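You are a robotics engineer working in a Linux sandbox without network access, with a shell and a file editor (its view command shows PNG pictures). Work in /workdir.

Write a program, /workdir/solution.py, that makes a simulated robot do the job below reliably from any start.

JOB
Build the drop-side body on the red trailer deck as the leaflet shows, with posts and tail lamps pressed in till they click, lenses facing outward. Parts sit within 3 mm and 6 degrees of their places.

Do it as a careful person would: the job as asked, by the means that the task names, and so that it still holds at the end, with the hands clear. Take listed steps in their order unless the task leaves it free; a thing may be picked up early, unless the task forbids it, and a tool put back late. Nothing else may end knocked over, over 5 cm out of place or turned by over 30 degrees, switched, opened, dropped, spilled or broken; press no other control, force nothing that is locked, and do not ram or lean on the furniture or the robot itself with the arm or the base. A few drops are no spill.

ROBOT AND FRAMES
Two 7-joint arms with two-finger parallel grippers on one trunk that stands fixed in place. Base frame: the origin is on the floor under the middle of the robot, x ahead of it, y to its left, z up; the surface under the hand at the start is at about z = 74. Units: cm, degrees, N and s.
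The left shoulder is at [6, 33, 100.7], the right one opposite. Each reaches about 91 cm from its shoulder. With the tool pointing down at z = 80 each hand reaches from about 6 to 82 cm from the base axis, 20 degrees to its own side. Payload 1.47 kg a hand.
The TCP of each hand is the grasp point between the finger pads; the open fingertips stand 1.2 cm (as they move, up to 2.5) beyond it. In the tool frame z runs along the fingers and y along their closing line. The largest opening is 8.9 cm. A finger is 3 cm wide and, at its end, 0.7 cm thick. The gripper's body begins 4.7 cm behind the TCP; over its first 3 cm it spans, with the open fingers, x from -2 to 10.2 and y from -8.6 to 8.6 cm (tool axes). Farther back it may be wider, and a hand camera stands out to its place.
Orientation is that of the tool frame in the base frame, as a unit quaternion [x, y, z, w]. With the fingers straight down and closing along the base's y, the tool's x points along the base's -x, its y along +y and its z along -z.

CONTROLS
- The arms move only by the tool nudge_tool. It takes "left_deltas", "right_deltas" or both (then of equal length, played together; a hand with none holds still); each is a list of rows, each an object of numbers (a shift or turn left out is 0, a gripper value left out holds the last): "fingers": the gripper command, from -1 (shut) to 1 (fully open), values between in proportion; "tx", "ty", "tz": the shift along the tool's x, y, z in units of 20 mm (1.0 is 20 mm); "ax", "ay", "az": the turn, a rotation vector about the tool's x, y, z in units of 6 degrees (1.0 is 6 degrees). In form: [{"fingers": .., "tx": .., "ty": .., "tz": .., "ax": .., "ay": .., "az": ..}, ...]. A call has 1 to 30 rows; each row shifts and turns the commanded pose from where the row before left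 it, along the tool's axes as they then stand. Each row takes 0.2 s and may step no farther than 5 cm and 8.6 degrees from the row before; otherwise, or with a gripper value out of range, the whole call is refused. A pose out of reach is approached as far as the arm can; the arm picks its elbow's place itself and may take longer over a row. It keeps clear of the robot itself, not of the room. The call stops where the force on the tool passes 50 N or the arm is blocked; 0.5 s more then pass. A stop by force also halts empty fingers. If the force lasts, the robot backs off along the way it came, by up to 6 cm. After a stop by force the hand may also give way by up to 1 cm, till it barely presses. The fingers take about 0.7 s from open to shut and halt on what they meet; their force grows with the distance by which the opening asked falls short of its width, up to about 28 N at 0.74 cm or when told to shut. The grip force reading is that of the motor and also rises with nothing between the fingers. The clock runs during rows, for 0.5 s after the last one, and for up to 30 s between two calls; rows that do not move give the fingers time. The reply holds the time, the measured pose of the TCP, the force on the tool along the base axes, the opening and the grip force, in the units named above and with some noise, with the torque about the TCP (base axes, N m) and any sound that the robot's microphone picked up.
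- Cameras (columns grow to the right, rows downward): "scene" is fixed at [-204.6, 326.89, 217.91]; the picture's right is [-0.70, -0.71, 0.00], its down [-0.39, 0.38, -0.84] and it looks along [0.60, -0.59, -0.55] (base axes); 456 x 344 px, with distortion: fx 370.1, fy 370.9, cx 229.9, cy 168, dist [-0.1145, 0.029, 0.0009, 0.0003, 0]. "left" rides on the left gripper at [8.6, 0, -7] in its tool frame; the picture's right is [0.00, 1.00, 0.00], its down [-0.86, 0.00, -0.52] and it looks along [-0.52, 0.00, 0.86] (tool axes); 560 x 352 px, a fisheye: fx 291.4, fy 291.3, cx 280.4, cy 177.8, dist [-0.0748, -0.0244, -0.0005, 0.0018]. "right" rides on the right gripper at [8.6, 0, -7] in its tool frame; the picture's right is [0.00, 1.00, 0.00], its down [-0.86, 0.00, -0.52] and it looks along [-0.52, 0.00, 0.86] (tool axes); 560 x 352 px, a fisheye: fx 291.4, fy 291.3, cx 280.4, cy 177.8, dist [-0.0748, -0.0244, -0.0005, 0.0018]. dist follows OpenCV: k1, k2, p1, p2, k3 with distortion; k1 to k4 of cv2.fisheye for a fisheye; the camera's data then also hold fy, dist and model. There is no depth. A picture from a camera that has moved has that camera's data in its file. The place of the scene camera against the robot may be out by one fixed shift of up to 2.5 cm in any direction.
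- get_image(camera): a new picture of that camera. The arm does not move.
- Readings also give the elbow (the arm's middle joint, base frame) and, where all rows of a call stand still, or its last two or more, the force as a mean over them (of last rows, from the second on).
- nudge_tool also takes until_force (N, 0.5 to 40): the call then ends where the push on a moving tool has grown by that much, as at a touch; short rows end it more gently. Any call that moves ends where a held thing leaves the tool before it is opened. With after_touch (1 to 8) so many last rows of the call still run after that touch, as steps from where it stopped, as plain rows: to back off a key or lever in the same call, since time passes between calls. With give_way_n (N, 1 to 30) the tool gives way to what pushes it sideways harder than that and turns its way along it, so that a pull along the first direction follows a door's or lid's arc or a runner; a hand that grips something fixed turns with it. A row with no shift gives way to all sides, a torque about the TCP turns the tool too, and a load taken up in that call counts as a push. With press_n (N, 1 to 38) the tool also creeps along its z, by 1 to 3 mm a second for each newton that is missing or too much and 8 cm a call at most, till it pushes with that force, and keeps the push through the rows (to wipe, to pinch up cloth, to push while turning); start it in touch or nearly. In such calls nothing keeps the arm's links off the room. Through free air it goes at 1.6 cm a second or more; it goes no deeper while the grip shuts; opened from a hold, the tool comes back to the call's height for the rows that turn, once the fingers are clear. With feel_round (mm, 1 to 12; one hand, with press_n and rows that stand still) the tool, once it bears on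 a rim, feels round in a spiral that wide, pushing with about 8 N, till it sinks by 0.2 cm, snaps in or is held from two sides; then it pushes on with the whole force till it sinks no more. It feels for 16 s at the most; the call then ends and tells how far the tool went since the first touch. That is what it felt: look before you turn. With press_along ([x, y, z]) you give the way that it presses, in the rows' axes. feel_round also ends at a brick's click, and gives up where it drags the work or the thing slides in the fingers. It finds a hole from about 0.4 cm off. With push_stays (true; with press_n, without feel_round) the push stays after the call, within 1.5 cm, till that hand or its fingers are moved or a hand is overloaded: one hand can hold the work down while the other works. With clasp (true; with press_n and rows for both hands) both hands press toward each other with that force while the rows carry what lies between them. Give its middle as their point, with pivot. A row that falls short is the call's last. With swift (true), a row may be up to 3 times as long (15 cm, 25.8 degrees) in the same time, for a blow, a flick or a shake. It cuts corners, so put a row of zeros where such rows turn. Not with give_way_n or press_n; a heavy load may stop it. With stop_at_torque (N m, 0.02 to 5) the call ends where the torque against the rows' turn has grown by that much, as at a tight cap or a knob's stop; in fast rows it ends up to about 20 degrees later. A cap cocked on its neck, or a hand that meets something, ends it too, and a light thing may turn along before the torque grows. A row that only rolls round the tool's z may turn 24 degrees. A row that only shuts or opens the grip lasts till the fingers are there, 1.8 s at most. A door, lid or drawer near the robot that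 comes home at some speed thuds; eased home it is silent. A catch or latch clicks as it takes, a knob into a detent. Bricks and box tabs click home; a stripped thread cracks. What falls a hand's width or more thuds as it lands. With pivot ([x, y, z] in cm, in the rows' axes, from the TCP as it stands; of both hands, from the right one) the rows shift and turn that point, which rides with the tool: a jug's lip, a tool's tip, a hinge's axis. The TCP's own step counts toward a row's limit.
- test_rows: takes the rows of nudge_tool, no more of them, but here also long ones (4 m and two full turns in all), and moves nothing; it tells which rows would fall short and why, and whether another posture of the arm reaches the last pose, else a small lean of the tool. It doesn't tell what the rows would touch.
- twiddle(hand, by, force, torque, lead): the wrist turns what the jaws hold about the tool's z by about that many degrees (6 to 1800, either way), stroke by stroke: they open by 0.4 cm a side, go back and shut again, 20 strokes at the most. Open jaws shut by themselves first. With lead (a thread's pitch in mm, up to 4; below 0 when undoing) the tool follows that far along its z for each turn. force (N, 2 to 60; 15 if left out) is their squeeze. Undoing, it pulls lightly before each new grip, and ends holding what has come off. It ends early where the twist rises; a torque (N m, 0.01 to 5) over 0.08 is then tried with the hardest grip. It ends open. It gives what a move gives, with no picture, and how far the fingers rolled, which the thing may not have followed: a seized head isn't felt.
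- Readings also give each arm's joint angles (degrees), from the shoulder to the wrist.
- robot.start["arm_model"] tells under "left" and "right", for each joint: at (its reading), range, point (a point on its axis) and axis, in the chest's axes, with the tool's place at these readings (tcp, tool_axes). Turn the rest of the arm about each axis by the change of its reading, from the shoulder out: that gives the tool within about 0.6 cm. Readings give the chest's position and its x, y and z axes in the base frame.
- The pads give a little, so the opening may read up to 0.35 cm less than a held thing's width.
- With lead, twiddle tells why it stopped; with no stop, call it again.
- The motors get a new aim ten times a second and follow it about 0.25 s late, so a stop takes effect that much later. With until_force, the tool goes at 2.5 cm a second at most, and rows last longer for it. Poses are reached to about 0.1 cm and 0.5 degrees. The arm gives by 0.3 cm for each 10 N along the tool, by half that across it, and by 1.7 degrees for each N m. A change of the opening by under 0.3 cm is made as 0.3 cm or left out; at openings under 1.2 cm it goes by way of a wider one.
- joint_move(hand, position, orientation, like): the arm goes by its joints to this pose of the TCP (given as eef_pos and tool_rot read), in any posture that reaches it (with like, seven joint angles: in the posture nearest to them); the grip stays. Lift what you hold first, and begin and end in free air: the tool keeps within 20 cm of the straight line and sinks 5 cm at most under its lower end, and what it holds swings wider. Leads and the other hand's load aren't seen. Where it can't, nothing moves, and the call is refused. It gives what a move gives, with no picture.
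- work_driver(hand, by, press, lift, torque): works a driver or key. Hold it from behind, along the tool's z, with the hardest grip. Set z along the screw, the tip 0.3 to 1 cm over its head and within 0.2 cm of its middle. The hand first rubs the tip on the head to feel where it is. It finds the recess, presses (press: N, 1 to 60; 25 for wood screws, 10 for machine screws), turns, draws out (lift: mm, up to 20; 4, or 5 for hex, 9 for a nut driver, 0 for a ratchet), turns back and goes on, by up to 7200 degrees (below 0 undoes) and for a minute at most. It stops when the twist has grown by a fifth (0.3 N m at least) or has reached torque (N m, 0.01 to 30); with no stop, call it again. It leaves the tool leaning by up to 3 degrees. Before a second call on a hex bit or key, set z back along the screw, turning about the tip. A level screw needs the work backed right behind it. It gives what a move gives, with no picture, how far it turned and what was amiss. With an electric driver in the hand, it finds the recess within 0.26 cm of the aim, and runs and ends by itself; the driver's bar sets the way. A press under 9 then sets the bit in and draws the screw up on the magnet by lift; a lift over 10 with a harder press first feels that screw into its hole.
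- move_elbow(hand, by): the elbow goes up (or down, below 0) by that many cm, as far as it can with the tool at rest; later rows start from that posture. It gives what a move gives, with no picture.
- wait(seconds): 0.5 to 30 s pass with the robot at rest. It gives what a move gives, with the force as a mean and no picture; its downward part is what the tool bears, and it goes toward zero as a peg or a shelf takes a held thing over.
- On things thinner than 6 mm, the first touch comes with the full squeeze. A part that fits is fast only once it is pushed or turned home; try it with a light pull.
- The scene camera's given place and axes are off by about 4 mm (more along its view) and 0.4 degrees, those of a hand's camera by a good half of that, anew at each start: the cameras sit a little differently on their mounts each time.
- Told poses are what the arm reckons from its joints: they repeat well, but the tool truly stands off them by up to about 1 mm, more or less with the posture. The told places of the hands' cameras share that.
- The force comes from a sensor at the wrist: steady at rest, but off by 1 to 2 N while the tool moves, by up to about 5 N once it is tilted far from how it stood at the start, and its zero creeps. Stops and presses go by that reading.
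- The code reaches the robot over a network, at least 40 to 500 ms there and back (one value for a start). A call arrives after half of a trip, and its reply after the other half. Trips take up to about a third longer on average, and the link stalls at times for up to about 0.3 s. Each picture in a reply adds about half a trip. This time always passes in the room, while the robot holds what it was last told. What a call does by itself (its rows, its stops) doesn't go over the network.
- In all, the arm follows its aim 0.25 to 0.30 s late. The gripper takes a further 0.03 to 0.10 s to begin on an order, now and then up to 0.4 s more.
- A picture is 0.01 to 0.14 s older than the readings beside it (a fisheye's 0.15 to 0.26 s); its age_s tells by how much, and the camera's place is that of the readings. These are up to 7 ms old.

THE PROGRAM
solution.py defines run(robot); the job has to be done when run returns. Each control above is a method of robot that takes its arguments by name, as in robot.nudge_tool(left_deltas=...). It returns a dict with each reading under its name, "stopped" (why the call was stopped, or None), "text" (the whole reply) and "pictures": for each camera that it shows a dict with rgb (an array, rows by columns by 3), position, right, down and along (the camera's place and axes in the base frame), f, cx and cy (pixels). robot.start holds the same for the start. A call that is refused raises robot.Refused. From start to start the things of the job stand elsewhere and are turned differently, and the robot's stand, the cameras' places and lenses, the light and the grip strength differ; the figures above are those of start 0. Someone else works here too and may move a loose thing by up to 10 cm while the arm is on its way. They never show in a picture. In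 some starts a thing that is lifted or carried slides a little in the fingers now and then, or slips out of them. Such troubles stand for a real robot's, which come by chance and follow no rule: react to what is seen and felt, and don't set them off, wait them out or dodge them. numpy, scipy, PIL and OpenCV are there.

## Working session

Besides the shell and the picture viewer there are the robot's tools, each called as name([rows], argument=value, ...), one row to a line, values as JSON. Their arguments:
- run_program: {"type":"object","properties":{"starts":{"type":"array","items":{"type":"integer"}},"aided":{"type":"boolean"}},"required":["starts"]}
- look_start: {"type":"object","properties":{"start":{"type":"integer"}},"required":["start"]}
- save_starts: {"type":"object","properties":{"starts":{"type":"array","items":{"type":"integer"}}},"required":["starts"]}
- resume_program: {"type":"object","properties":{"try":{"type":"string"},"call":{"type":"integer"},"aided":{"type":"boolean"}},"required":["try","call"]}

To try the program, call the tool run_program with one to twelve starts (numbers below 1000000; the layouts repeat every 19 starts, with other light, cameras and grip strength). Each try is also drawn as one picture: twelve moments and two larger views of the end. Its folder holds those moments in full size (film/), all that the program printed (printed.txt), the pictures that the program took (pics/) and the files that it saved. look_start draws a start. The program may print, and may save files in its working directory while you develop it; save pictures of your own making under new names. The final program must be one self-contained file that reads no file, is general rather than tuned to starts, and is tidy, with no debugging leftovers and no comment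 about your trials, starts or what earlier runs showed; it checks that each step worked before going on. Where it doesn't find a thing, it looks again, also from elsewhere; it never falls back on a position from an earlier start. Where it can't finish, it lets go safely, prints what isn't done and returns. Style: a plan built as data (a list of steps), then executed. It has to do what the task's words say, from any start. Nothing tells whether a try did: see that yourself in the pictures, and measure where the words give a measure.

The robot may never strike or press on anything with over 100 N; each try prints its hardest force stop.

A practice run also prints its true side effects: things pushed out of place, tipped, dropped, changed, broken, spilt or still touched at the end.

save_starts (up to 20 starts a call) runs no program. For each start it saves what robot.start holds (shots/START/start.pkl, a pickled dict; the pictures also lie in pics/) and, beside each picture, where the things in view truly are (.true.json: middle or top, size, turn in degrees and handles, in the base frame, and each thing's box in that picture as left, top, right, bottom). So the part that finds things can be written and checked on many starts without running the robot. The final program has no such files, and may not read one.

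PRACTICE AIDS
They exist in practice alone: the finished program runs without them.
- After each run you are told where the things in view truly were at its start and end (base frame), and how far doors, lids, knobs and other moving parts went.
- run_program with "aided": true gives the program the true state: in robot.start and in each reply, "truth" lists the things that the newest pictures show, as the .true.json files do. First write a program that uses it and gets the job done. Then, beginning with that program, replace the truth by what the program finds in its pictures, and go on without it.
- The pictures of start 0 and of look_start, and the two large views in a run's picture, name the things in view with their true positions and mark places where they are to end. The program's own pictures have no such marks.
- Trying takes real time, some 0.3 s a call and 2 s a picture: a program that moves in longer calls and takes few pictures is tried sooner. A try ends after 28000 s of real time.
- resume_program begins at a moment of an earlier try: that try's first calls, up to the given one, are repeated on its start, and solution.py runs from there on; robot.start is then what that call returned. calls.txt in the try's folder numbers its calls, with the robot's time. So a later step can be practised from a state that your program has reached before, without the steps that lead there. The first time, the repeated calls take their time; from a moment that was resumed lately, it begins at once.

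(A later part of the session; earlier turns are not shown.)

```bash
cd /workdir && cat src/65_scout.py
```

```text
# ---------------------------------------------------------------- looking

FROM_ABOVE = ((0, 31), (90, 25), (-90, 25), (-150, 10))  # bearings from the shoulder's side, and leans
ASLANT = ((0, 5), (80, 10))
RESTING = (0.5, 0.5, 0.03, 0.05, 0.05, 3.0)  # the freedoms of a thing on the table
SINKING = (0.06, 0.02, 0.25, 0.2, 1.5, 0.2)  # and those of a part between the fingers
SEATED = (0.15, 0.15, 0.1, 1.0, 1.0, 1.5)  # those of a fitted part
SLIDING = (0.45, 0.05, 0.45, 0.5, 4.0, 0.5)
SURE, LIKELY, FAINT = 0.3, 0.19, 0.04  # merits of a sighting


def gaze(arm, point, span, bearing, lean):
    """The tool's pose from which its camera looks at the point from so far away."""
    tool = turn(z=bearing) @ turn(y=lean) @ DOWN
    camera = tool @ arm.mount
    return moved(tool, np.asarray(point) - span * camera[:3, 2] - camera[:3, 3])


def level(T, rests):
    """The pose nearest to T in which the thing lies exactly as in one of these rests."""
    rest = min((rest for rest, _ in rests), key=lambda rest: np.linalg.norm(rest[2] - T[2]))
    return pose((T[0, 3], T[1, 3], rest[2, 3]), (turn(z=heading(T @ inverse(rest))) @ rest)[:3, :3])


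def square(centre, half):
    """An area of the table around a point."""
    return centre[:2] + [(-half, -half), (half, half)]


class Scout:
    """Keeps the bench true to what the cameras show."""

    def __init__(self, bench, pilot):
        self.bench, self.pilot, self.clutter = bench, pilot, None

    def glance(self, arm, tool):
        """A view from this pose, in which the hand's load counts as part of the fingers."""
        if arm.partner.load is None:
            self.pilot.park(arm.partner)
        if arm.load is None and arm.opening < WIDE_OPEN - 0.5:
            if hand_body(WIDE_OPEN).at(arm.T).touches(self.pilot.room_for(arm), 1.0):
                self.pilot.travel(arm, tool)
            arm.set_fingers(WIDE_OPEN)
        self.pilot.travel(arm, tool)
        view = arm.look()
        if arm.load is not None:
            view.fingers = Solids.join([view.fingers, arm.load.kind.shape.solids.at(arm.load.T)])
        return view

    def look_around(self, arm, point, span, angles=FROM_ABOVE):
        """Views of a point from several sides, each from as near as the hand can get."""
        inward = (arm.kinematics.shoulder - point) * (1, 1, 0)
        body, views = Body.join([arm.body, hand_body(WIDE_OPEN)]), []
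        for bearing, lean in angles:
            bearing += np.degrees(np.arctan2(inward[1], inward[0]))
            retreats = sorted(itertools.product(range(0, 31, 3), (0, 6, 12), (0, 5, 10, 16)), key=sum)
            tools = [gaze(arm, point + pull * unit(inward) + (0, aside, 0), span + back, bearing, lean)
                     for pull, aside, back in retreats]
            room = self.bench.room(without=[arm.load])
            free = (tool for tool, strain in zip(tools, arm.kinematics.solve(tools)[1])
                    if strain < 15 and not body.at(tool).touches(room, 4.0))
            with suppress(Trouble):
                views += [self.glance(arm, tool) for tool in itertools.islice(free, 1)]
        return views

    def side_view(self, arm, part, leans=OVERHEAD):
        """A view across a long part, which shows both of its ends."""
        inward = arm.kinematics.shoulder - part.centre
        bearing = (heading(part.T) - np.degrees(np.arctan2(inward[1], inward[0]))) % 180 - 90
        for lean in leans:
            for view in self.look_around(arm, part.centre, 25, [(bearing, lean)]):
                return view
        raise Trouble("there is no view of the %s" % part.kind.name)

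    def checking_view(self, arm, part):
        """A view of a part that the hand has just let go of: from the side, if it needs that and the hand can."""
        if part.kind.check_leans:
            with suppress(Trouble):
                return self.side_view(arm, part, part.kind.check_leans)
        return arm.look()

    def flank_view(self, arm, part):
        """A slanting view of either flank of a long part that the other hand holds."""
        options = sorted(itertools.product((0, 5, 11), (0, -20, 20, -40, 40), (-20, -5, -35), (90, -90)),
                         key=lambda option: option[0] + abs(option[1]) / 5 + abs(option[2] + 20) / 5)
        tools = [gaze(arm, part.centre, 25 + back, heading(part.T) + side + askew, lean)
                 for back, askew, lean, side in options]
        room, body = self.pilot.room_for(arm), hand_body(WIDE_OPEN)
        free = (tool for tool, strain in zip(tools, arm.kinematics.solve(tools)[1])
                if strain < 15 and not body.at(tool).touches(room, 3.0))
        for tool in itertools.islice(free, 4):
            with suppress(Trouble):
                return self.glance(arm, tool)
        raise Trouble("there is no view of the %s" % part.kind.name)

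    def overview(self, span=44):
        """Views that cover the whole work area."""
        views = []
        for arm in self.bench.arms:
            for x, y, lean in ((66, 36, 22), (58, 8, 31)):
                with suppress(Trouble):
                    views.append(self.glance(arm, gaze(arm, (x, y * arm.side, TABLE_Z), span, 180, lean)))
        return views

    def locate(self, sightings, shape, views, area, sure, likely):
        """The best sighting's pose, or None.  Unless it is sure, it gets closer looks, which join the views."""
        doubted = []
        for fit in sightings(views, area) if views else []:
            centre = carry(fit.T, shape.centre)
            if fit.merit > sure:
                return fit.T
            if fit.merit > FAINT and len(doubted) < 3 and all(np.linalg.norm(centre - place) > 5 for place in doubted):
                doubted.append(centre)
                views += self.look_around(self.scout_for(centre), centre, 23, ASLANT)
                closer = sightings(best_views(views, centre, 4), square(centre, 8 + 1.5 * shape.radius))
                again = verify(shape, fit.T, SEATED, views, self.bench.scenery(), (5, 3, 2))
                fit = max([again.doubted(0.8)] + closer, key=lambda fit: fit.merit)
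                if fit.merit > likely:
                    return fit.T
        return None

    def discover(self, kind, views):
        """Adds a thing of this kind to the bench; the list of views grows if it takes more looks."""
        def sightings(views, area):
            return search(ColourMap(views, self.bench.solids(), area), shape, rests, kind.colours)

        shape = Shape.group([(kind.shape, np.eye(4))] + [(part.shape, T) for part, T in kind.load])
        for rests, span in ((kind.lying(TABLE_Z)[:1], 38), (kind.lying(TABLE_Z), 50), (kind.lying(TABLE_Z), None)):
            T = self.locate(sightings, shape, views, WORK_AREA, SURE, LIKELY)
            if T is not None:
                return self.bench.add(kind, level(T, rests))
            views += self.overview(span) if span else []
        raise Impasse("the %s is nowhere to be seen" % kind.name)

    def survey(self, pictures):
        """Finds the deck, calibrates the cameras on it, and then finds everything else."""
        bench = self.bench
        views = [View(arm.hand, pictures[arm.hand], arm.T, arm.mount, arm.balance) for arm in bench.arms]
        views += self.overview()
        deck = bench.deck = self.discover(DECK, views)
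        close = [view for arm in bench.arms[::-1] for view in self.look_around(arm, deck.T[:3, 3], 29)]
        others = Solids.join([TABLE, DECK.shape.solids.subset(slice(3)).at(deck.T)])
        freedom = (0.3, 0.3, 0.03, 0.1, 0.1, 0.5)
        right_way_round = max((deck.T @ side for side in BOTH_SIDES),
                              key=lambda T: verify(LEDGES, T, freedom, views + close, others, (5, 3, 2)).support)
        T, mounts = calibrate(right_way_round, close)
        deck.put(T, None)
        for viewer in views + bench.arms:
            viewer.mount = mounts.get(viewer.hand, viewer.mount)
        views += close
        for kind in (COMB, POST_BLOCK, BOW_RACK, POLE_REST):
            self.discover(kind, views)
        bench.add(LEAFLET, find_leaflet(views, bench.solids()).T)
        bench.clutter = Clutter(views, bench.solids()).pieces()
        for kind in (TOOLBOX, LAMP, LAMP, EXTINGUISHER, LAMP_BLOCK):
            self.discover(kind, views)
        self.clutter = Clutter(views, bench.solids())
        bench.clutter = self.clutter.pieces()

    def scout_for(self, point):
        """The arm that is to look at a point: the one that is busy anyway, else the nearer one."""
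        return min(self.bench.arms, key=lambda arm: (arm.load is None, np.linalg.norm(arm.kinematics.shoulder - point)))

    def find_again(self, thing):
        """Searches for a thing that has been moved or dropped: first nearby, then all over the table."""
        def sightings(views, area):
            colour_map = ColourMap(views, known, area)
            return search(colour_map, shape, rests, kind.colours, tumbled=kind.entry > 0, socket=socket)

        bench, kind, shape = self.bench, thing.kind, self.bench.shape_of(thing)
        known = bench.scenery(without=bench.family(thing) + bench.loads)
        centre = np.r_[thing.centre[:2], TABLE_Z + 2]
        views = self.look_around(self.scout_for(centre), centre, 32, FROM_ABOVE[:3])
        socket = thing.socket and thing.socket[0].T @ thing.socket[1]
        if thing.socket:
            fit = verify(shape, socket, (0.3, 0.3, 0.3, 2, 2, 3), views, known, (5, 3, 2))
            taken = any(other.kind is kind and distance(other.T, fit.T) < 1 for other in bench.others([thing]))
            if not taken and fit.merit > LIKELY and fit.good(0.45 if kind is POLE else 0.6):
                return thing.put(fit.T, thing.socket[0])
        rests = [rest for height in (bench.floors(centre) if kind.entry else [TABLE_Z]) for rest in kind.lying(height)]
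        nearby = square(centre, 16 + shape.radius)
        for area, span, likely in ((nearby, 44, SURE), (WORK_AREA, 36, SURE), (WORK_AREA, None, LIKELY)):
            T = self.locate(sightings, shape, views, area, np.inf if kind.entry else SURE, likely)
            if T is not None:
                if distance(T, thing.T) < 0.5:
                    thing.clarity *= 0.7
                flat = level(T, rests)
                leans = kind.entry and shape.offset(flat, T) > 0.3
                return self.note_place(thing, T if leans else flat, views)
            views += self.overview(span) if span else []
        raise Impasse("the %s is nowhere to be seen" % kind.name)

    def note_place(self, thing, T, views):
        """Puts a thing where it was found, and learns what room it has.  A standing panel is seen from the side."""
        if thing.kind.marks:
            T = max((T, T @ UPSIDE_DOWN), key=lambda T: T[:3, 2] @ thing.T[:3, 2])
        thing.put(T, None)
        for view in views:
            self.clutter.carve(view, self.bench.solids())
        self.bench.clutter = self.clutter.pieces()
        views = best_views(views, thing.centre, 4)
        if thing.kind.marks and abs(T[2, 1]) < 0.7:
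            with suppress(Trouble):
                views.append(self.side_view(self.scout_for(thing.centre), thing, SLANTING))
        self.turn_upright(thing, views)

    def turn_upright(self, thing, views):
        """A loose panel's outline does not tell its top from its foot; its markings do."""
        if thing.kind.marks and uprightness(thing.kind, thing.T, [self.sight(view, thing) for view in views]) < -0.02:
            thing.put(thing.T @ UPSIDE_DOWN, thing.parent)

    def sight(self, view, thing):
        """A view with all that it shows besides this thing and what that bears."""
        partner = next(arm for arm in self.bench.arms if arm.hand != view.hand)
        return view, Solids.join([self.bench.solids(without=self.bench.family(thing)), view.fingers, partner.solids])

    def refit(self, view, thing, freedom, pivot, reaches=(6, 3, 2), offset=np.eye(4)):
        """The fit, in one view, of a thing with all that it bears."""
        shape, sight = self.bench.shape_of(thing), self.sight(view, thing)
        fit = fit_shape(shape, thing.T @ pivot @ offset @ inverse(pivot), freedom, [sight], reaches, pivot)
        if thing.kind is POLE:  # only its caps tell where it lies lengthwise, and its gleaming outline is faint
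            for _ in range(2):
                along = cap_offset(fit.T, *sight)
                if abs(along) > 0.45:
                    fit = fit_shape(shape, fit.T @ shift(along), freedom, [sight], reaches, pivot)
            fit.support *= 1.35
        return fit

    def is_there(self, view, part, fit, support, tint=0.5):
        """Whether the view shows both the edges and the colours of a part where a fit has it."""
        return fit.good(support) and colour_agreement(part.kind.shape, fit.T, [self.sight(view, part)])[0] > tint

    def confirm(self, view, thing, point):
        """Corrects the pose of a thing on the table around a point of it.  If it is gone, calls the move off."""
        fit = self.refit(view, thing, RESTING, inverse(thing.T) @ pose(point), (12, 6, 3, 2))
        if thing.kind.entry and thing.kind is not POLE:
            known = Solids.join([self.bench.solids(without=[thing]), view.fingers])
            rest = shift(*-thing.T[:2, 3]) @ thing.T
            colour_map = ColourMap([view], known, square(point, 5))
            rivals = search(colour_map, thing.kind.shape, [(rest, 360)], thing.kind.colours, 4)
            rivals = [rival for rival in rivals if rival.support > fit.support + 0.03 and rival.good()]
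            fit = max([fit] + rivals, key=lambda fit: fit.support)
        if not fit.good(thing.clarity):
            thing.lose()
            raise Trouble("the %s was not where it had been" % thing.kind.name)
        before = thing.T
        thing.put(thing.kind.twin_near(fit.T, before), thing.parent)
        self.turn_upright(thing, [view])
        if thing.kind.shape.offset(thing.T, before) > 1.0:
            raise Trouble("the %s lies otherwise than it seemed" % thing.kind.name)

    def confirm_part(self, view, part):
        """The same for a part wherever it is: loose, in a holder, on the deck or in the other hand."""
        if part.parent is None:
            return self.confirm(view, part, part.centre)
        if isinstance(part.parent, Thing):
            self.confirm(view, part.parent, part.centre)
        elif not self.refit(view, part, (0.3, 0.15, 0.05, 0.5, 0.5, 2), pose(part.kind.shape.centre)).good(0.5):
            self.refit_load(view, part.parent)
        freedom = (0.02 if part.kind is POLE else 0.3, 0.15, 0.05, 0.5, 0.5, 2)
        fit = self.refit(view, part, freedom, pose(part.kind.shape.centre))
        if fit.good(0.4):
            part.put(fit.T, part.parent)
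        elif isinstance(part.parent, Thing):
            part.lose()
            raise Trouble("the %s was not in its place" % part.kind.name)

    def refit_load(self, view, arm, in_doubt=False):
        """Corrects the pose of a part that has sunk or swung between the fingers; True if it may have moved."""
        def sunk_fits(drops, swings):
            return [self.refit(view, part, SINKING, pinch @ turn(y=slope), offset=shift(z=drop) @ turn(y=swing))
                    for slope in slopes for drop in drops for swing in swings]

        def slip_of(fit):
            return six_of(inverse(part.T @ pinch) @ fit.T @ pinch)

        def worth(fit):
            return fit.support - 0.3 * np.linalg.norm(slip_of(fit)[:3]) - 0.008 * abs(slip_of(fit)[4])

        part, pinch = arm.load, arm.load.kind.pinch(arm.grip)
        slopes = {max(-20, round(np.degrees(np.arctan2(-T[2, 0], -T[2, 2])), -1)) for T in (arm.T, arm.took_at)}
        fits = [fit for fit in sunk_fits((0, 0.35, 0.7, 1.1), [0]) if fit.good(0.4)]
        if not part.kind.is_long and (in_doubt or not any(fit.good(0.62) for fit in fits)):
            swung = sunk_fits((0, 0.7), (-27, -21, -15, -10, -5, 5, 10, 15, 21, 27))
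            fits += [fit for fit in swung if self.is_there(view, part, fit, 0.5 if in_doubt else 0.7)]
        if not fits:
            return True
        slip = slip_of(max(fits, key=worth))
        slid = np.linalg.norm(slip[:3]) > 0.25 or abs(slip[4]) > 2.5
        part.put(part.T @ pinch @ twist(slip if slid else 0.3 * slip) @ inverse(pinch), arm)
        return slid or not any(fit.good(0.5) for fit in fits)

    def confirm_load(self, view, arm, in_doubt=False):
        """Checks how a part sits in the hand.  A long one is seen only edge on: in doubt, the other hand looks."""
        if (self.refit_load(view, arm, in_doubt) or in_doubt) and arm.load.kind.is_long:
            self.confirm_from_side(arm)

    def confirm_from_side(self, arm):
        """Corrects the pose of a held part by a view of the other hand, which the deck ties to this one's."""
        part, deck = arm.load, self.bench.deck
        with suppress(Trouble):
            view = self.flank_view(arm.partner, part)
            seen = self.refit(view, deck, (0.3, 0.3, 0.2, 0.2, 0.2, 1), inverse(deck.T) @ pose(part.centre))
            if seen.good(0.45, 60):
                view.tool = deck.T @ inverse(seen.T) @ view.tool
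            fit = self.refit(view, part, SLIDING, arm.grip.tool, (12, 8, 5, 3, 2))
            if not fit.good(0.6):
                swings = np.arange(-35, 36, 55 / part.kind.shape.radius)
                swung = [self.refit(view, part, SLIDING, arm.grip.tool, (9, 5, 3, 2), shift(x, 0, z) @ turn(y=swing))
                         for x in (-1, 0, 1) for z in (-2.4, -1.6, -0.8, 0, 0.8) for swing in swings]
                better = [other for other in swung if self.is_there(view, part, other, fit.support + 0.05)]
                fit = max([fit] + better, key=lambda fit: fit.support)
            if self.is_there(view, part, fit, 0.45):
                part.put(fit.T, arm)
        self.pilot.park(arm.partner)
        if part.lost:
            raise Trouble("the %s slipped out of the fingers" % part.kind.name)

    def misfit(self, view, part):
        """How far a part is off the pose that it should have, in cm and degrees.  Corrects that pose."""
        self.confirm(view, part.parent or part, part.centre)
        should, pivot = part.T, pose(part.kind.shape.centre)
        if part.kind is POLE:
            fit = self.refit(view, part, (0.8, 0.3, 0.1, 1.5, 1.5, 2), pivot, (10, 6, 3, 2))
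        else:
            fit = self.refit(view, part, (0.1, 0.25, 0.2, 1.5, 1.5, 2), pivot)
        if not self.is_there(view, part, fit, 0.45):
            part.lose()
            raise Trouble("the %s is not in its place" % part.kind.name)
        part.put(fit.T, part.parent)
        off = (inverse(should @ pivot) @ fit.T @ pivot)[:3, 3]
        return np.linalg.norm(off * (1, 0.3, 0.3) if part.kind is POLE else off), angle_between(fit.T, should)

    def sightings_on_seat(self, part, views):
        """Fits of a part on its seat, view by view: first in the given views, then in new ones, which join them."""
        def closer_views():
            for angles in FROM_ABOVE:
                for view in self.look_around(self.scout_for(part.centre), part.centre, 27, [angles]):
                    self.confirm(view, self.bench.deck, part.centre)
                    views.append(view)
                    yield view

        for view in itertools.chain(best_views(views, part.centre, 3), closer_views()):
            yield view, self.refit(view, part, SEATED, pose(part.kind.shape.centre), (4, 3, 2))

    def inspect(self):
        """Looks the trailer over.  A part that is not clicked in counts as lost if no view shows it on its seat."""
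        views = []
        for part in [thing for thing in self.bench.things if thing.seat is not None and not thing.kind.clicks]:
            in_sight = False
            for view, fit in self.sightings_on_seat(part, views):
                in_sight |= fit.good(0.0)
                if self.is_there(view, part, fit, 0.5, 0.25):
                    break
            else:
                if in_sight:
                    print("The %s has come loose." % part.kind.name)
                    part.lose()
```

```bash
cd /workdir && cat src/70_builder.py
```

```text
# ---------------------------------------------------------------- building

CLICK_FORCES = (26, 34)
STUCK_FORCE = 9  # less than it takes to lift a corner of the deck
ATTEMPTS = 12


class Builder:
    """Carries out the moves of the parts, and checks each."""

    def __init__(self, robot):
        left, right = arms = [Arm(robot, hand) for hand in HANDS]
        left.partner, right.partner = right, left
        self.bench = Bench(arms)
        self.pilot = Pilot(self.bench)
        self.scout = Scout(self.bench, self.pilot)
        self.dragged = np.zeros(3)  # how far the comb has been pulled from its place

    # ---- holding and letting go

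    def grasp(self, thing, move):
        """Brings the open hand to its grip and shuts it."""
        arm, grip = move.arm, move.grip
        if arm.partner.load is None:
            self.pilot.park(arm.partner)
        if abs(arm.opening - grip.opening) > 0.2:
            arm.set_fingers(grip.opening)
        self.pilot.travel(arm, hover(thing.T @ grip.tool))
        self.scout.confirm_part(arm.look(), thing)
        tool = thing.T @ grip.tool
        arrived = arm.slide(threshold(tool), tool, pace=1.0, until_force=7) or distance(arm.T, tool) < 0.25
        if arrived:
            arm.set_fingers(0)
        if not (arrived and grip.closes_at(arm.opening)):
            self.withdraw(arm, grip.opening)
            raise Trouble("the fingers missed the %s" % thing.kind.name)

    @staticmethod
    def withdraw(arm, opening):
        """Opens the fingers so far and backs the hand away."""
        arm.load = arm.grip = None
        arm.set_fingers(opening)
        arm.slide(threshold(arm.aim), hover(arm.aim), pace=1.5)

    @staticmethod
    def lift(arm, height):
        """Raises the hand with its load; False if that is stuck."""
        return arm.slide(moved(arm.aim, height * UP), pace=1.0, until_force=STUCK_FORCE)

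    def release(self, arm, parent):
        arm.load.put(arm.load.T, parent)
        self.withdraw(arm, arm.grip.opening)

    @staticmethod
    def adopt(move):
        """Of the symmetric ways to describe how the part is held, takes the one that this move has."""
        arm, part = move.arm, move.arm.load
        part.local, arm.grip = part.kind.twin_near(part.local, inverse(move.grip.tool)), move.grip

    # ---- the moves

    def take(self, part, move):
        """Takes the part from where it lies or from the other hand."""
        arm, giver = move.arm, part.parent
        if part.kind is POLE and giver not in (move.arm.partner, self.bench.deck):
            self.scout.misfit(self.scout.side_view(arm, part), part)
        self.grasp(part, move)
        part.socket, part.seat = (giver, part.local) if isinstance(giver, Thing) else None, None
        off = six_of(inverse(arm.T) @ part.T @ move.grip.tool) * (1, 0, 1, 0, 1, 0)
        part.put(arm.T @ twist(off) @ inverse(move.grip.tool), arm)
        arm.load, arm.grip, arm.took_at = part, move.grip, arm.T
        if isinstance(giver, Arm):
            self.withdraw(giver, giver.grip.opening)
            self.pilot.park(giver)
        elif not self.lift(arm, part.kind.entry + 1.8 if giver is self.bench.deck else 3.0):
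            self.release(arm, giver)
            raise Trouble("the %s is stuck" % part.kind.name)

    def offer(self, part, move):
        """Holds the part out to the other hand."""
        arm = part.parent
        self.pilot.park(arm.partner)
        self.pilot.travel(arm, move.place @ move.grip.tool)
        self.scout.confirm_load(arm.look(), arm)

    def rest(self, part, move):
        """Lays the part down gently."""
        arm = move.arm
        self.adopt(move)
        self.pilot.park(arm.partner)
        self.pilot.travel(arm, moved(move.place @ inverse(part.local), 2.5 * UP))
        self.scout.confirm_load(arm.look(), arm)
        goal = move.place @ inverse(part.local)
        arm.slide(moved(goal, 1.5 * UP), moved(goal, -0.5 * UP), pace=0.25, until_force=2.5)
        self.release(arm, None)
        part.put(moved(move.place, -0.04 * UP), None)

    def drag(self, holder, move):
        """Slides a holder over the table."""
        arm, by = move.arm, move.place[:3, 3] - holder.T[:3, 3]
        self.grasp(holder, move)
        start, body = arm.aim, self.bench.shape_of(holder).body.at(holder.T)
        leaning = [thing for thing in self.bench.things if thing.kind.entry and thing.parent is None
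                   and thing.kind.shape.body.at(thing.T).touches(body, 0.6)]
        arm.slide(moved(start, drag_corner(by)), moved(start, by), pace=0.5, until_force=12)
        gone = (arm.T - start)[:3, 3] * (1, 1, 0)
        holder.put(moved(holder.T, gone), None)
        self.dragged += gone
        self.withdraw(arm, move.grip.opening)
        for part in leaning:
            part.lose()
        if leaning:
            raise Trouble("the %s had to be pulled from under a part" % holder.kind.name)
        if np.linalg.norm(gone) < 0.5 * np.linalg.norm(by):
            raise Trouble("the %s does not budge" % holder.kind.name)

    def sweep(self, part, move):
        """Pulls the part along with the shut fingers pressed on it; it then has to be looked for."""
        arm, tool = move.arm, part.T @ move.grip.tool
        self.pilot.park(arm.partner)
        arm.set_fingers(0)
        self.pilot.travel(arm, hover(tool))
        if not arm.slide(threshold(tool), moved(tool, 0.5 * UP), moved(tool, -1.5 * UP), pace=0.4, until_force=2.5):
            arm.slide(moved(arm.aim, (move.place - part.T)[:3, 3]), pace=0.3, press_n=4, press_along=arm.downward)
        arm.slide(moved(arm.aim, 3 * UP), hover(moved(arm.aim, 2 * UP)), pace=1.5)
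        part.put(move.place, None)
        part.lose()
        raise Trouble("the %s had to be pulled into the open" % part.kind.name)

    def seat(self, part, move):
        """Lines the part up with its seat by the camera, lowers it in, presses it home if it clicks, and lets go."""
        arm, deck, entry = move.arm, self.bench.deck, part.kind.entry
        self.adopt(move)
        self.pilot.park(arm.partner)
        for attempt in range(3):
            self.pilot.travel(arm, moved(deck.T @ move.seat @ inverse(part.local), (entry + 1.8) * UP))
            view = arm.look()
            self.scout.confirm(view, deck, (deck.T @ move.seat)[:3, 3])
            from_holder = part.socket is not None and part.socket[0] is not deck
            loosely_known = part.kind is POLE or (part.kind.is_long and not from_holder)
            self.scout.confirm_load(view, arm, in_doubt=attempt > 0 or loosely_known)
            goal, part.socket = deck.T @ move.seat @ inverse(part.local), (deck, move.seat)
            sag = max(0.0, (goal - deck.T @ move.seat @ move.grip.tool)[2, 3]) if part.kind.clicks else 0.0
            if self.insert(arm, goal, part.kind, sag) or not self.lift(arm, goal[2, 3] + entry + 1.8 - arm.aim[2, 3]):
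                break
        else:
            raise Trouble("the %s does not go in" % part.kind.name)
        if part.kind.clicks:
            self.press(arm, CLICK_FORCES)
        self.release(arm, deck)
        part.local = move.seat
        if part.kind.clicks and not arm.clicked:
            self.scout.misfit(arm.look(), part)
            self.press_from_above(arm, part)
            part.local = move.seat
        self.check_seat(part, move)

    @staticmethod
    def insert(arm, goal, kind, sag):
        """Lowers the part into its socket, feeling for it if it lands on the rim; True if it got low enough.

        The part seems to have sunk in the fingers by sag; that counts only once the socket has been felt.
        """
        def height():
            return arm.T[2, 3] - goal[2, 3]

        enough = min(0.9, 0.6 * kind.entry + 0.1 * kind.clicks)
        arm.slide(moved(goal, (kind.entry + 1.3) * UP), pace=1.0)
        arm.clicked, landed = False, np.inf
        while landed - height() > 0.3:
            arm.slide(moved(arm.aim, (goal[2, 3] - 0.6 - arm.aim[2, 3]) * UP), pace=0.3, until_force=5)
            landed = height()
            if landed + sag > enough:
                arm.slide(still=4, press_n=8, feel_round=4, press_along=arm.downward)
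            if np.linalg.norm((arm.T - goal)[:2, 3]) > (1.0 if kind.clicks else 0.55):
                break
            if height() + (0 if "sank" in str(arm.stopped) else sag) <= enough:
                return True
        return False

    @staticmethod
    def press(arm, forces):
        """Pushes down, harder each time, till a click is heard, and eases off after each push."""
        for force in forces:
            bottom = moved(arm.aim, -4.0 * UP)
            if not arm.clicked and arm.slide(bottom, pace=0.15, until_force=force):
                arm.aim = bottom
                arm.slide(moved(bottom, (arm.T - bottom)[2, 3] * UP), pace=0.5)

    def press_from_above(self, arm, part):
        """Pushes a part home with the shut fingers."""
        top = carry(part.T, part.kind.shape.face_points)[:, 2].max()
        tool = moved(arm.aim, np.r_[part.T[:2, 3], top + 1.5] - carry(arm.aim, (0, 0, fingertip(0))))
        arm.set_fingers(0)
        self.pilot.travel(arm, tool)
        arm.slide(moved(tool, -2.0 * UP), pace=0.3, until_force=5)
        self.press(arm, CLICK_FORCES)
        arm.slide(tool, hover(tool), pace=1.5)

    def check_seat(self, part, move):
        """Counts the part as fitted if it has clicked, or if the camera shows it in its place."""
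        arm = move.arm
        if not (part.kind.clicks and arm.clicked):
            view = self.scout.checking_view(arm, part)
            if np.divide(self.scout.misfit(view, part), part.kind.slack).max() > 1 + 0.15 * part.refits:
                part.refits += 1
                raise Trouble("the %s does not sit right" % part.kind.name)
        part.local = part.seat = move.seat

    # ---- working through the plan

    def open_seats(self, step):
        return [seat for seat in step.seats if not any(thing.seat is seat for thing in self.bench.things)]

    def next_moves(self, step, shunned):
        """The part of this step that is to be moved next, and its moves."""
        bench, seats, held = self.bench, self.open_seats(step), self.bench.loads
        parts = held or sorted((thing for thing in bench.things if thing.kind is step.kind and thing.seat is None),
                               key=lambda part: part.T[0, 3])
        loose = [part for part in parts if part.parent is None]
        plans = itertools.chain(((part, plan_moves(bench, part, seats, shunned)) for part in parts),
                                ((part, plan_set_down(bench, part.parent)) for part in held),
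                                ((part, plan_clearing(bench, part) or plan_sweep(bench, part)) for part in loose))
        for part, moves in plans:
            if moves:
                return part, moves
        raise Impasse("no hand can bring a %s to its place" % step.kind.name)

    def recover(self):
        """Finds what is lost, and whatever that has knocked off the trailer."""
        while any(thing.lost for thing in self.bench.things):
            for thing in self.bench.things:
                if thing.lost:
                    self.scout.find_again(thing)
            if not self.bench.loads:
                self.scout.inspect()

    def persist(self, work, attempts=ATTEMPTS):
        """Does a piece of work, beginning anew after each trouble."""
        for _ in range(attempts):
            try:
                self.recover()
                return work()
            except Trouble as trouble:
                reason = str(trouble)
                print("Trying again:", reason)
        raise Impasse(reason)

    def fit_part(self, steps, shunned):
        """Fits one more part, and returns it: the one in hand, else one for the first of the steps that wants one."""
        step = next(step for step in steps
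                    if self.open_seats(step) and all(part.kind is step.kind for part in self.bench.loads))
        wanting = len(self.open_seats(step))
        while len(self.open_seats(step)) >= wanting:
            part, moves = self.next_moves(step, shunned)
            for move in moves:
                shunned.append(move.grip)
                getattr(self, move.act)(self.bench.comb if move.act == "drag" else part, move)
                shunned.pop()
        return part

    def return_comb(self):
        """Pushes the comb back to about where it stood."""
        def left_over(by):
            return np.linalg.norm(self.dragged + by)

        shifts = [np.array([x, y, 0.0]) for x in range(15) for y in range(-14, 15)]
        while left_over(0) > 2.5:
            helpful = sorted((by for by in shifts if left_over(by) < left_over(0) - 1), key=left_over)
            move = next(drags(self.bench, self.bench.comb, helpful), None)
            if move is None:
                return
            self.drag(self.bench.comb, move)

    def carry_out(self, step):
        """Fits the parts of a step.  After a mishap, or if the plan says so, it puts back what has come loose."""
        steps = PLAN[:PLAN.index(step) + 1]
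        for _ in range(len(step.seats) + ATTEMPTS):
            if not any(map(self.open_seats, steps)):
                break
            part = self.persist(partial(self.fit_part, steps, []))
            if part.strayed or (step.looked_over and not self.open_seats(step)):
                self.persist(self.scout.inspect)
        else:
            raise Impasse("parts keep coming loose")
        if not any(thing.parent is self.bench.comb for thing in self.bench.things):
            with suppress(Impasse):
                self.persist(self.return_comb, 3)

    def stand_back(self):
        """Lays down whatever a hand still holds, and takes both hands away."""
        for arm in self.bench.arms:
            if_possible = suppress(Trouble, arm.robot.Refused)
            with if_possible:
                for move in plan_set_down(self.bench, arm) if arm.load is not None else []:
                    self.rest(arm.load, move)
            with if_possible:
                if arm.load is not None:
                    arm.slide(moved(arm.aim, (TABLE_Z - arm.aim[2, 3]) * UP), pace=0.5, until_force=3)
                    self.release(arm, None)
            with if_possible:
                self.pilot.park(arm)


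def run(robot):
    builder = Builder(robot)
    try:
        builder.scout.survey(robot.start["pictures"])
        for step in PLAN:
            builder.carry_out(step)
    except Exception as reason:  # whatever ends the work, the hands still let go safely
        print("Stopped: %s." % reason)
    builder.stand_back()
    for step in PLAN:
        if builder.open_seats(step):
            print("Not done: %d x %s." % (len(builder.open_seats(step)), step.kind.name))
```

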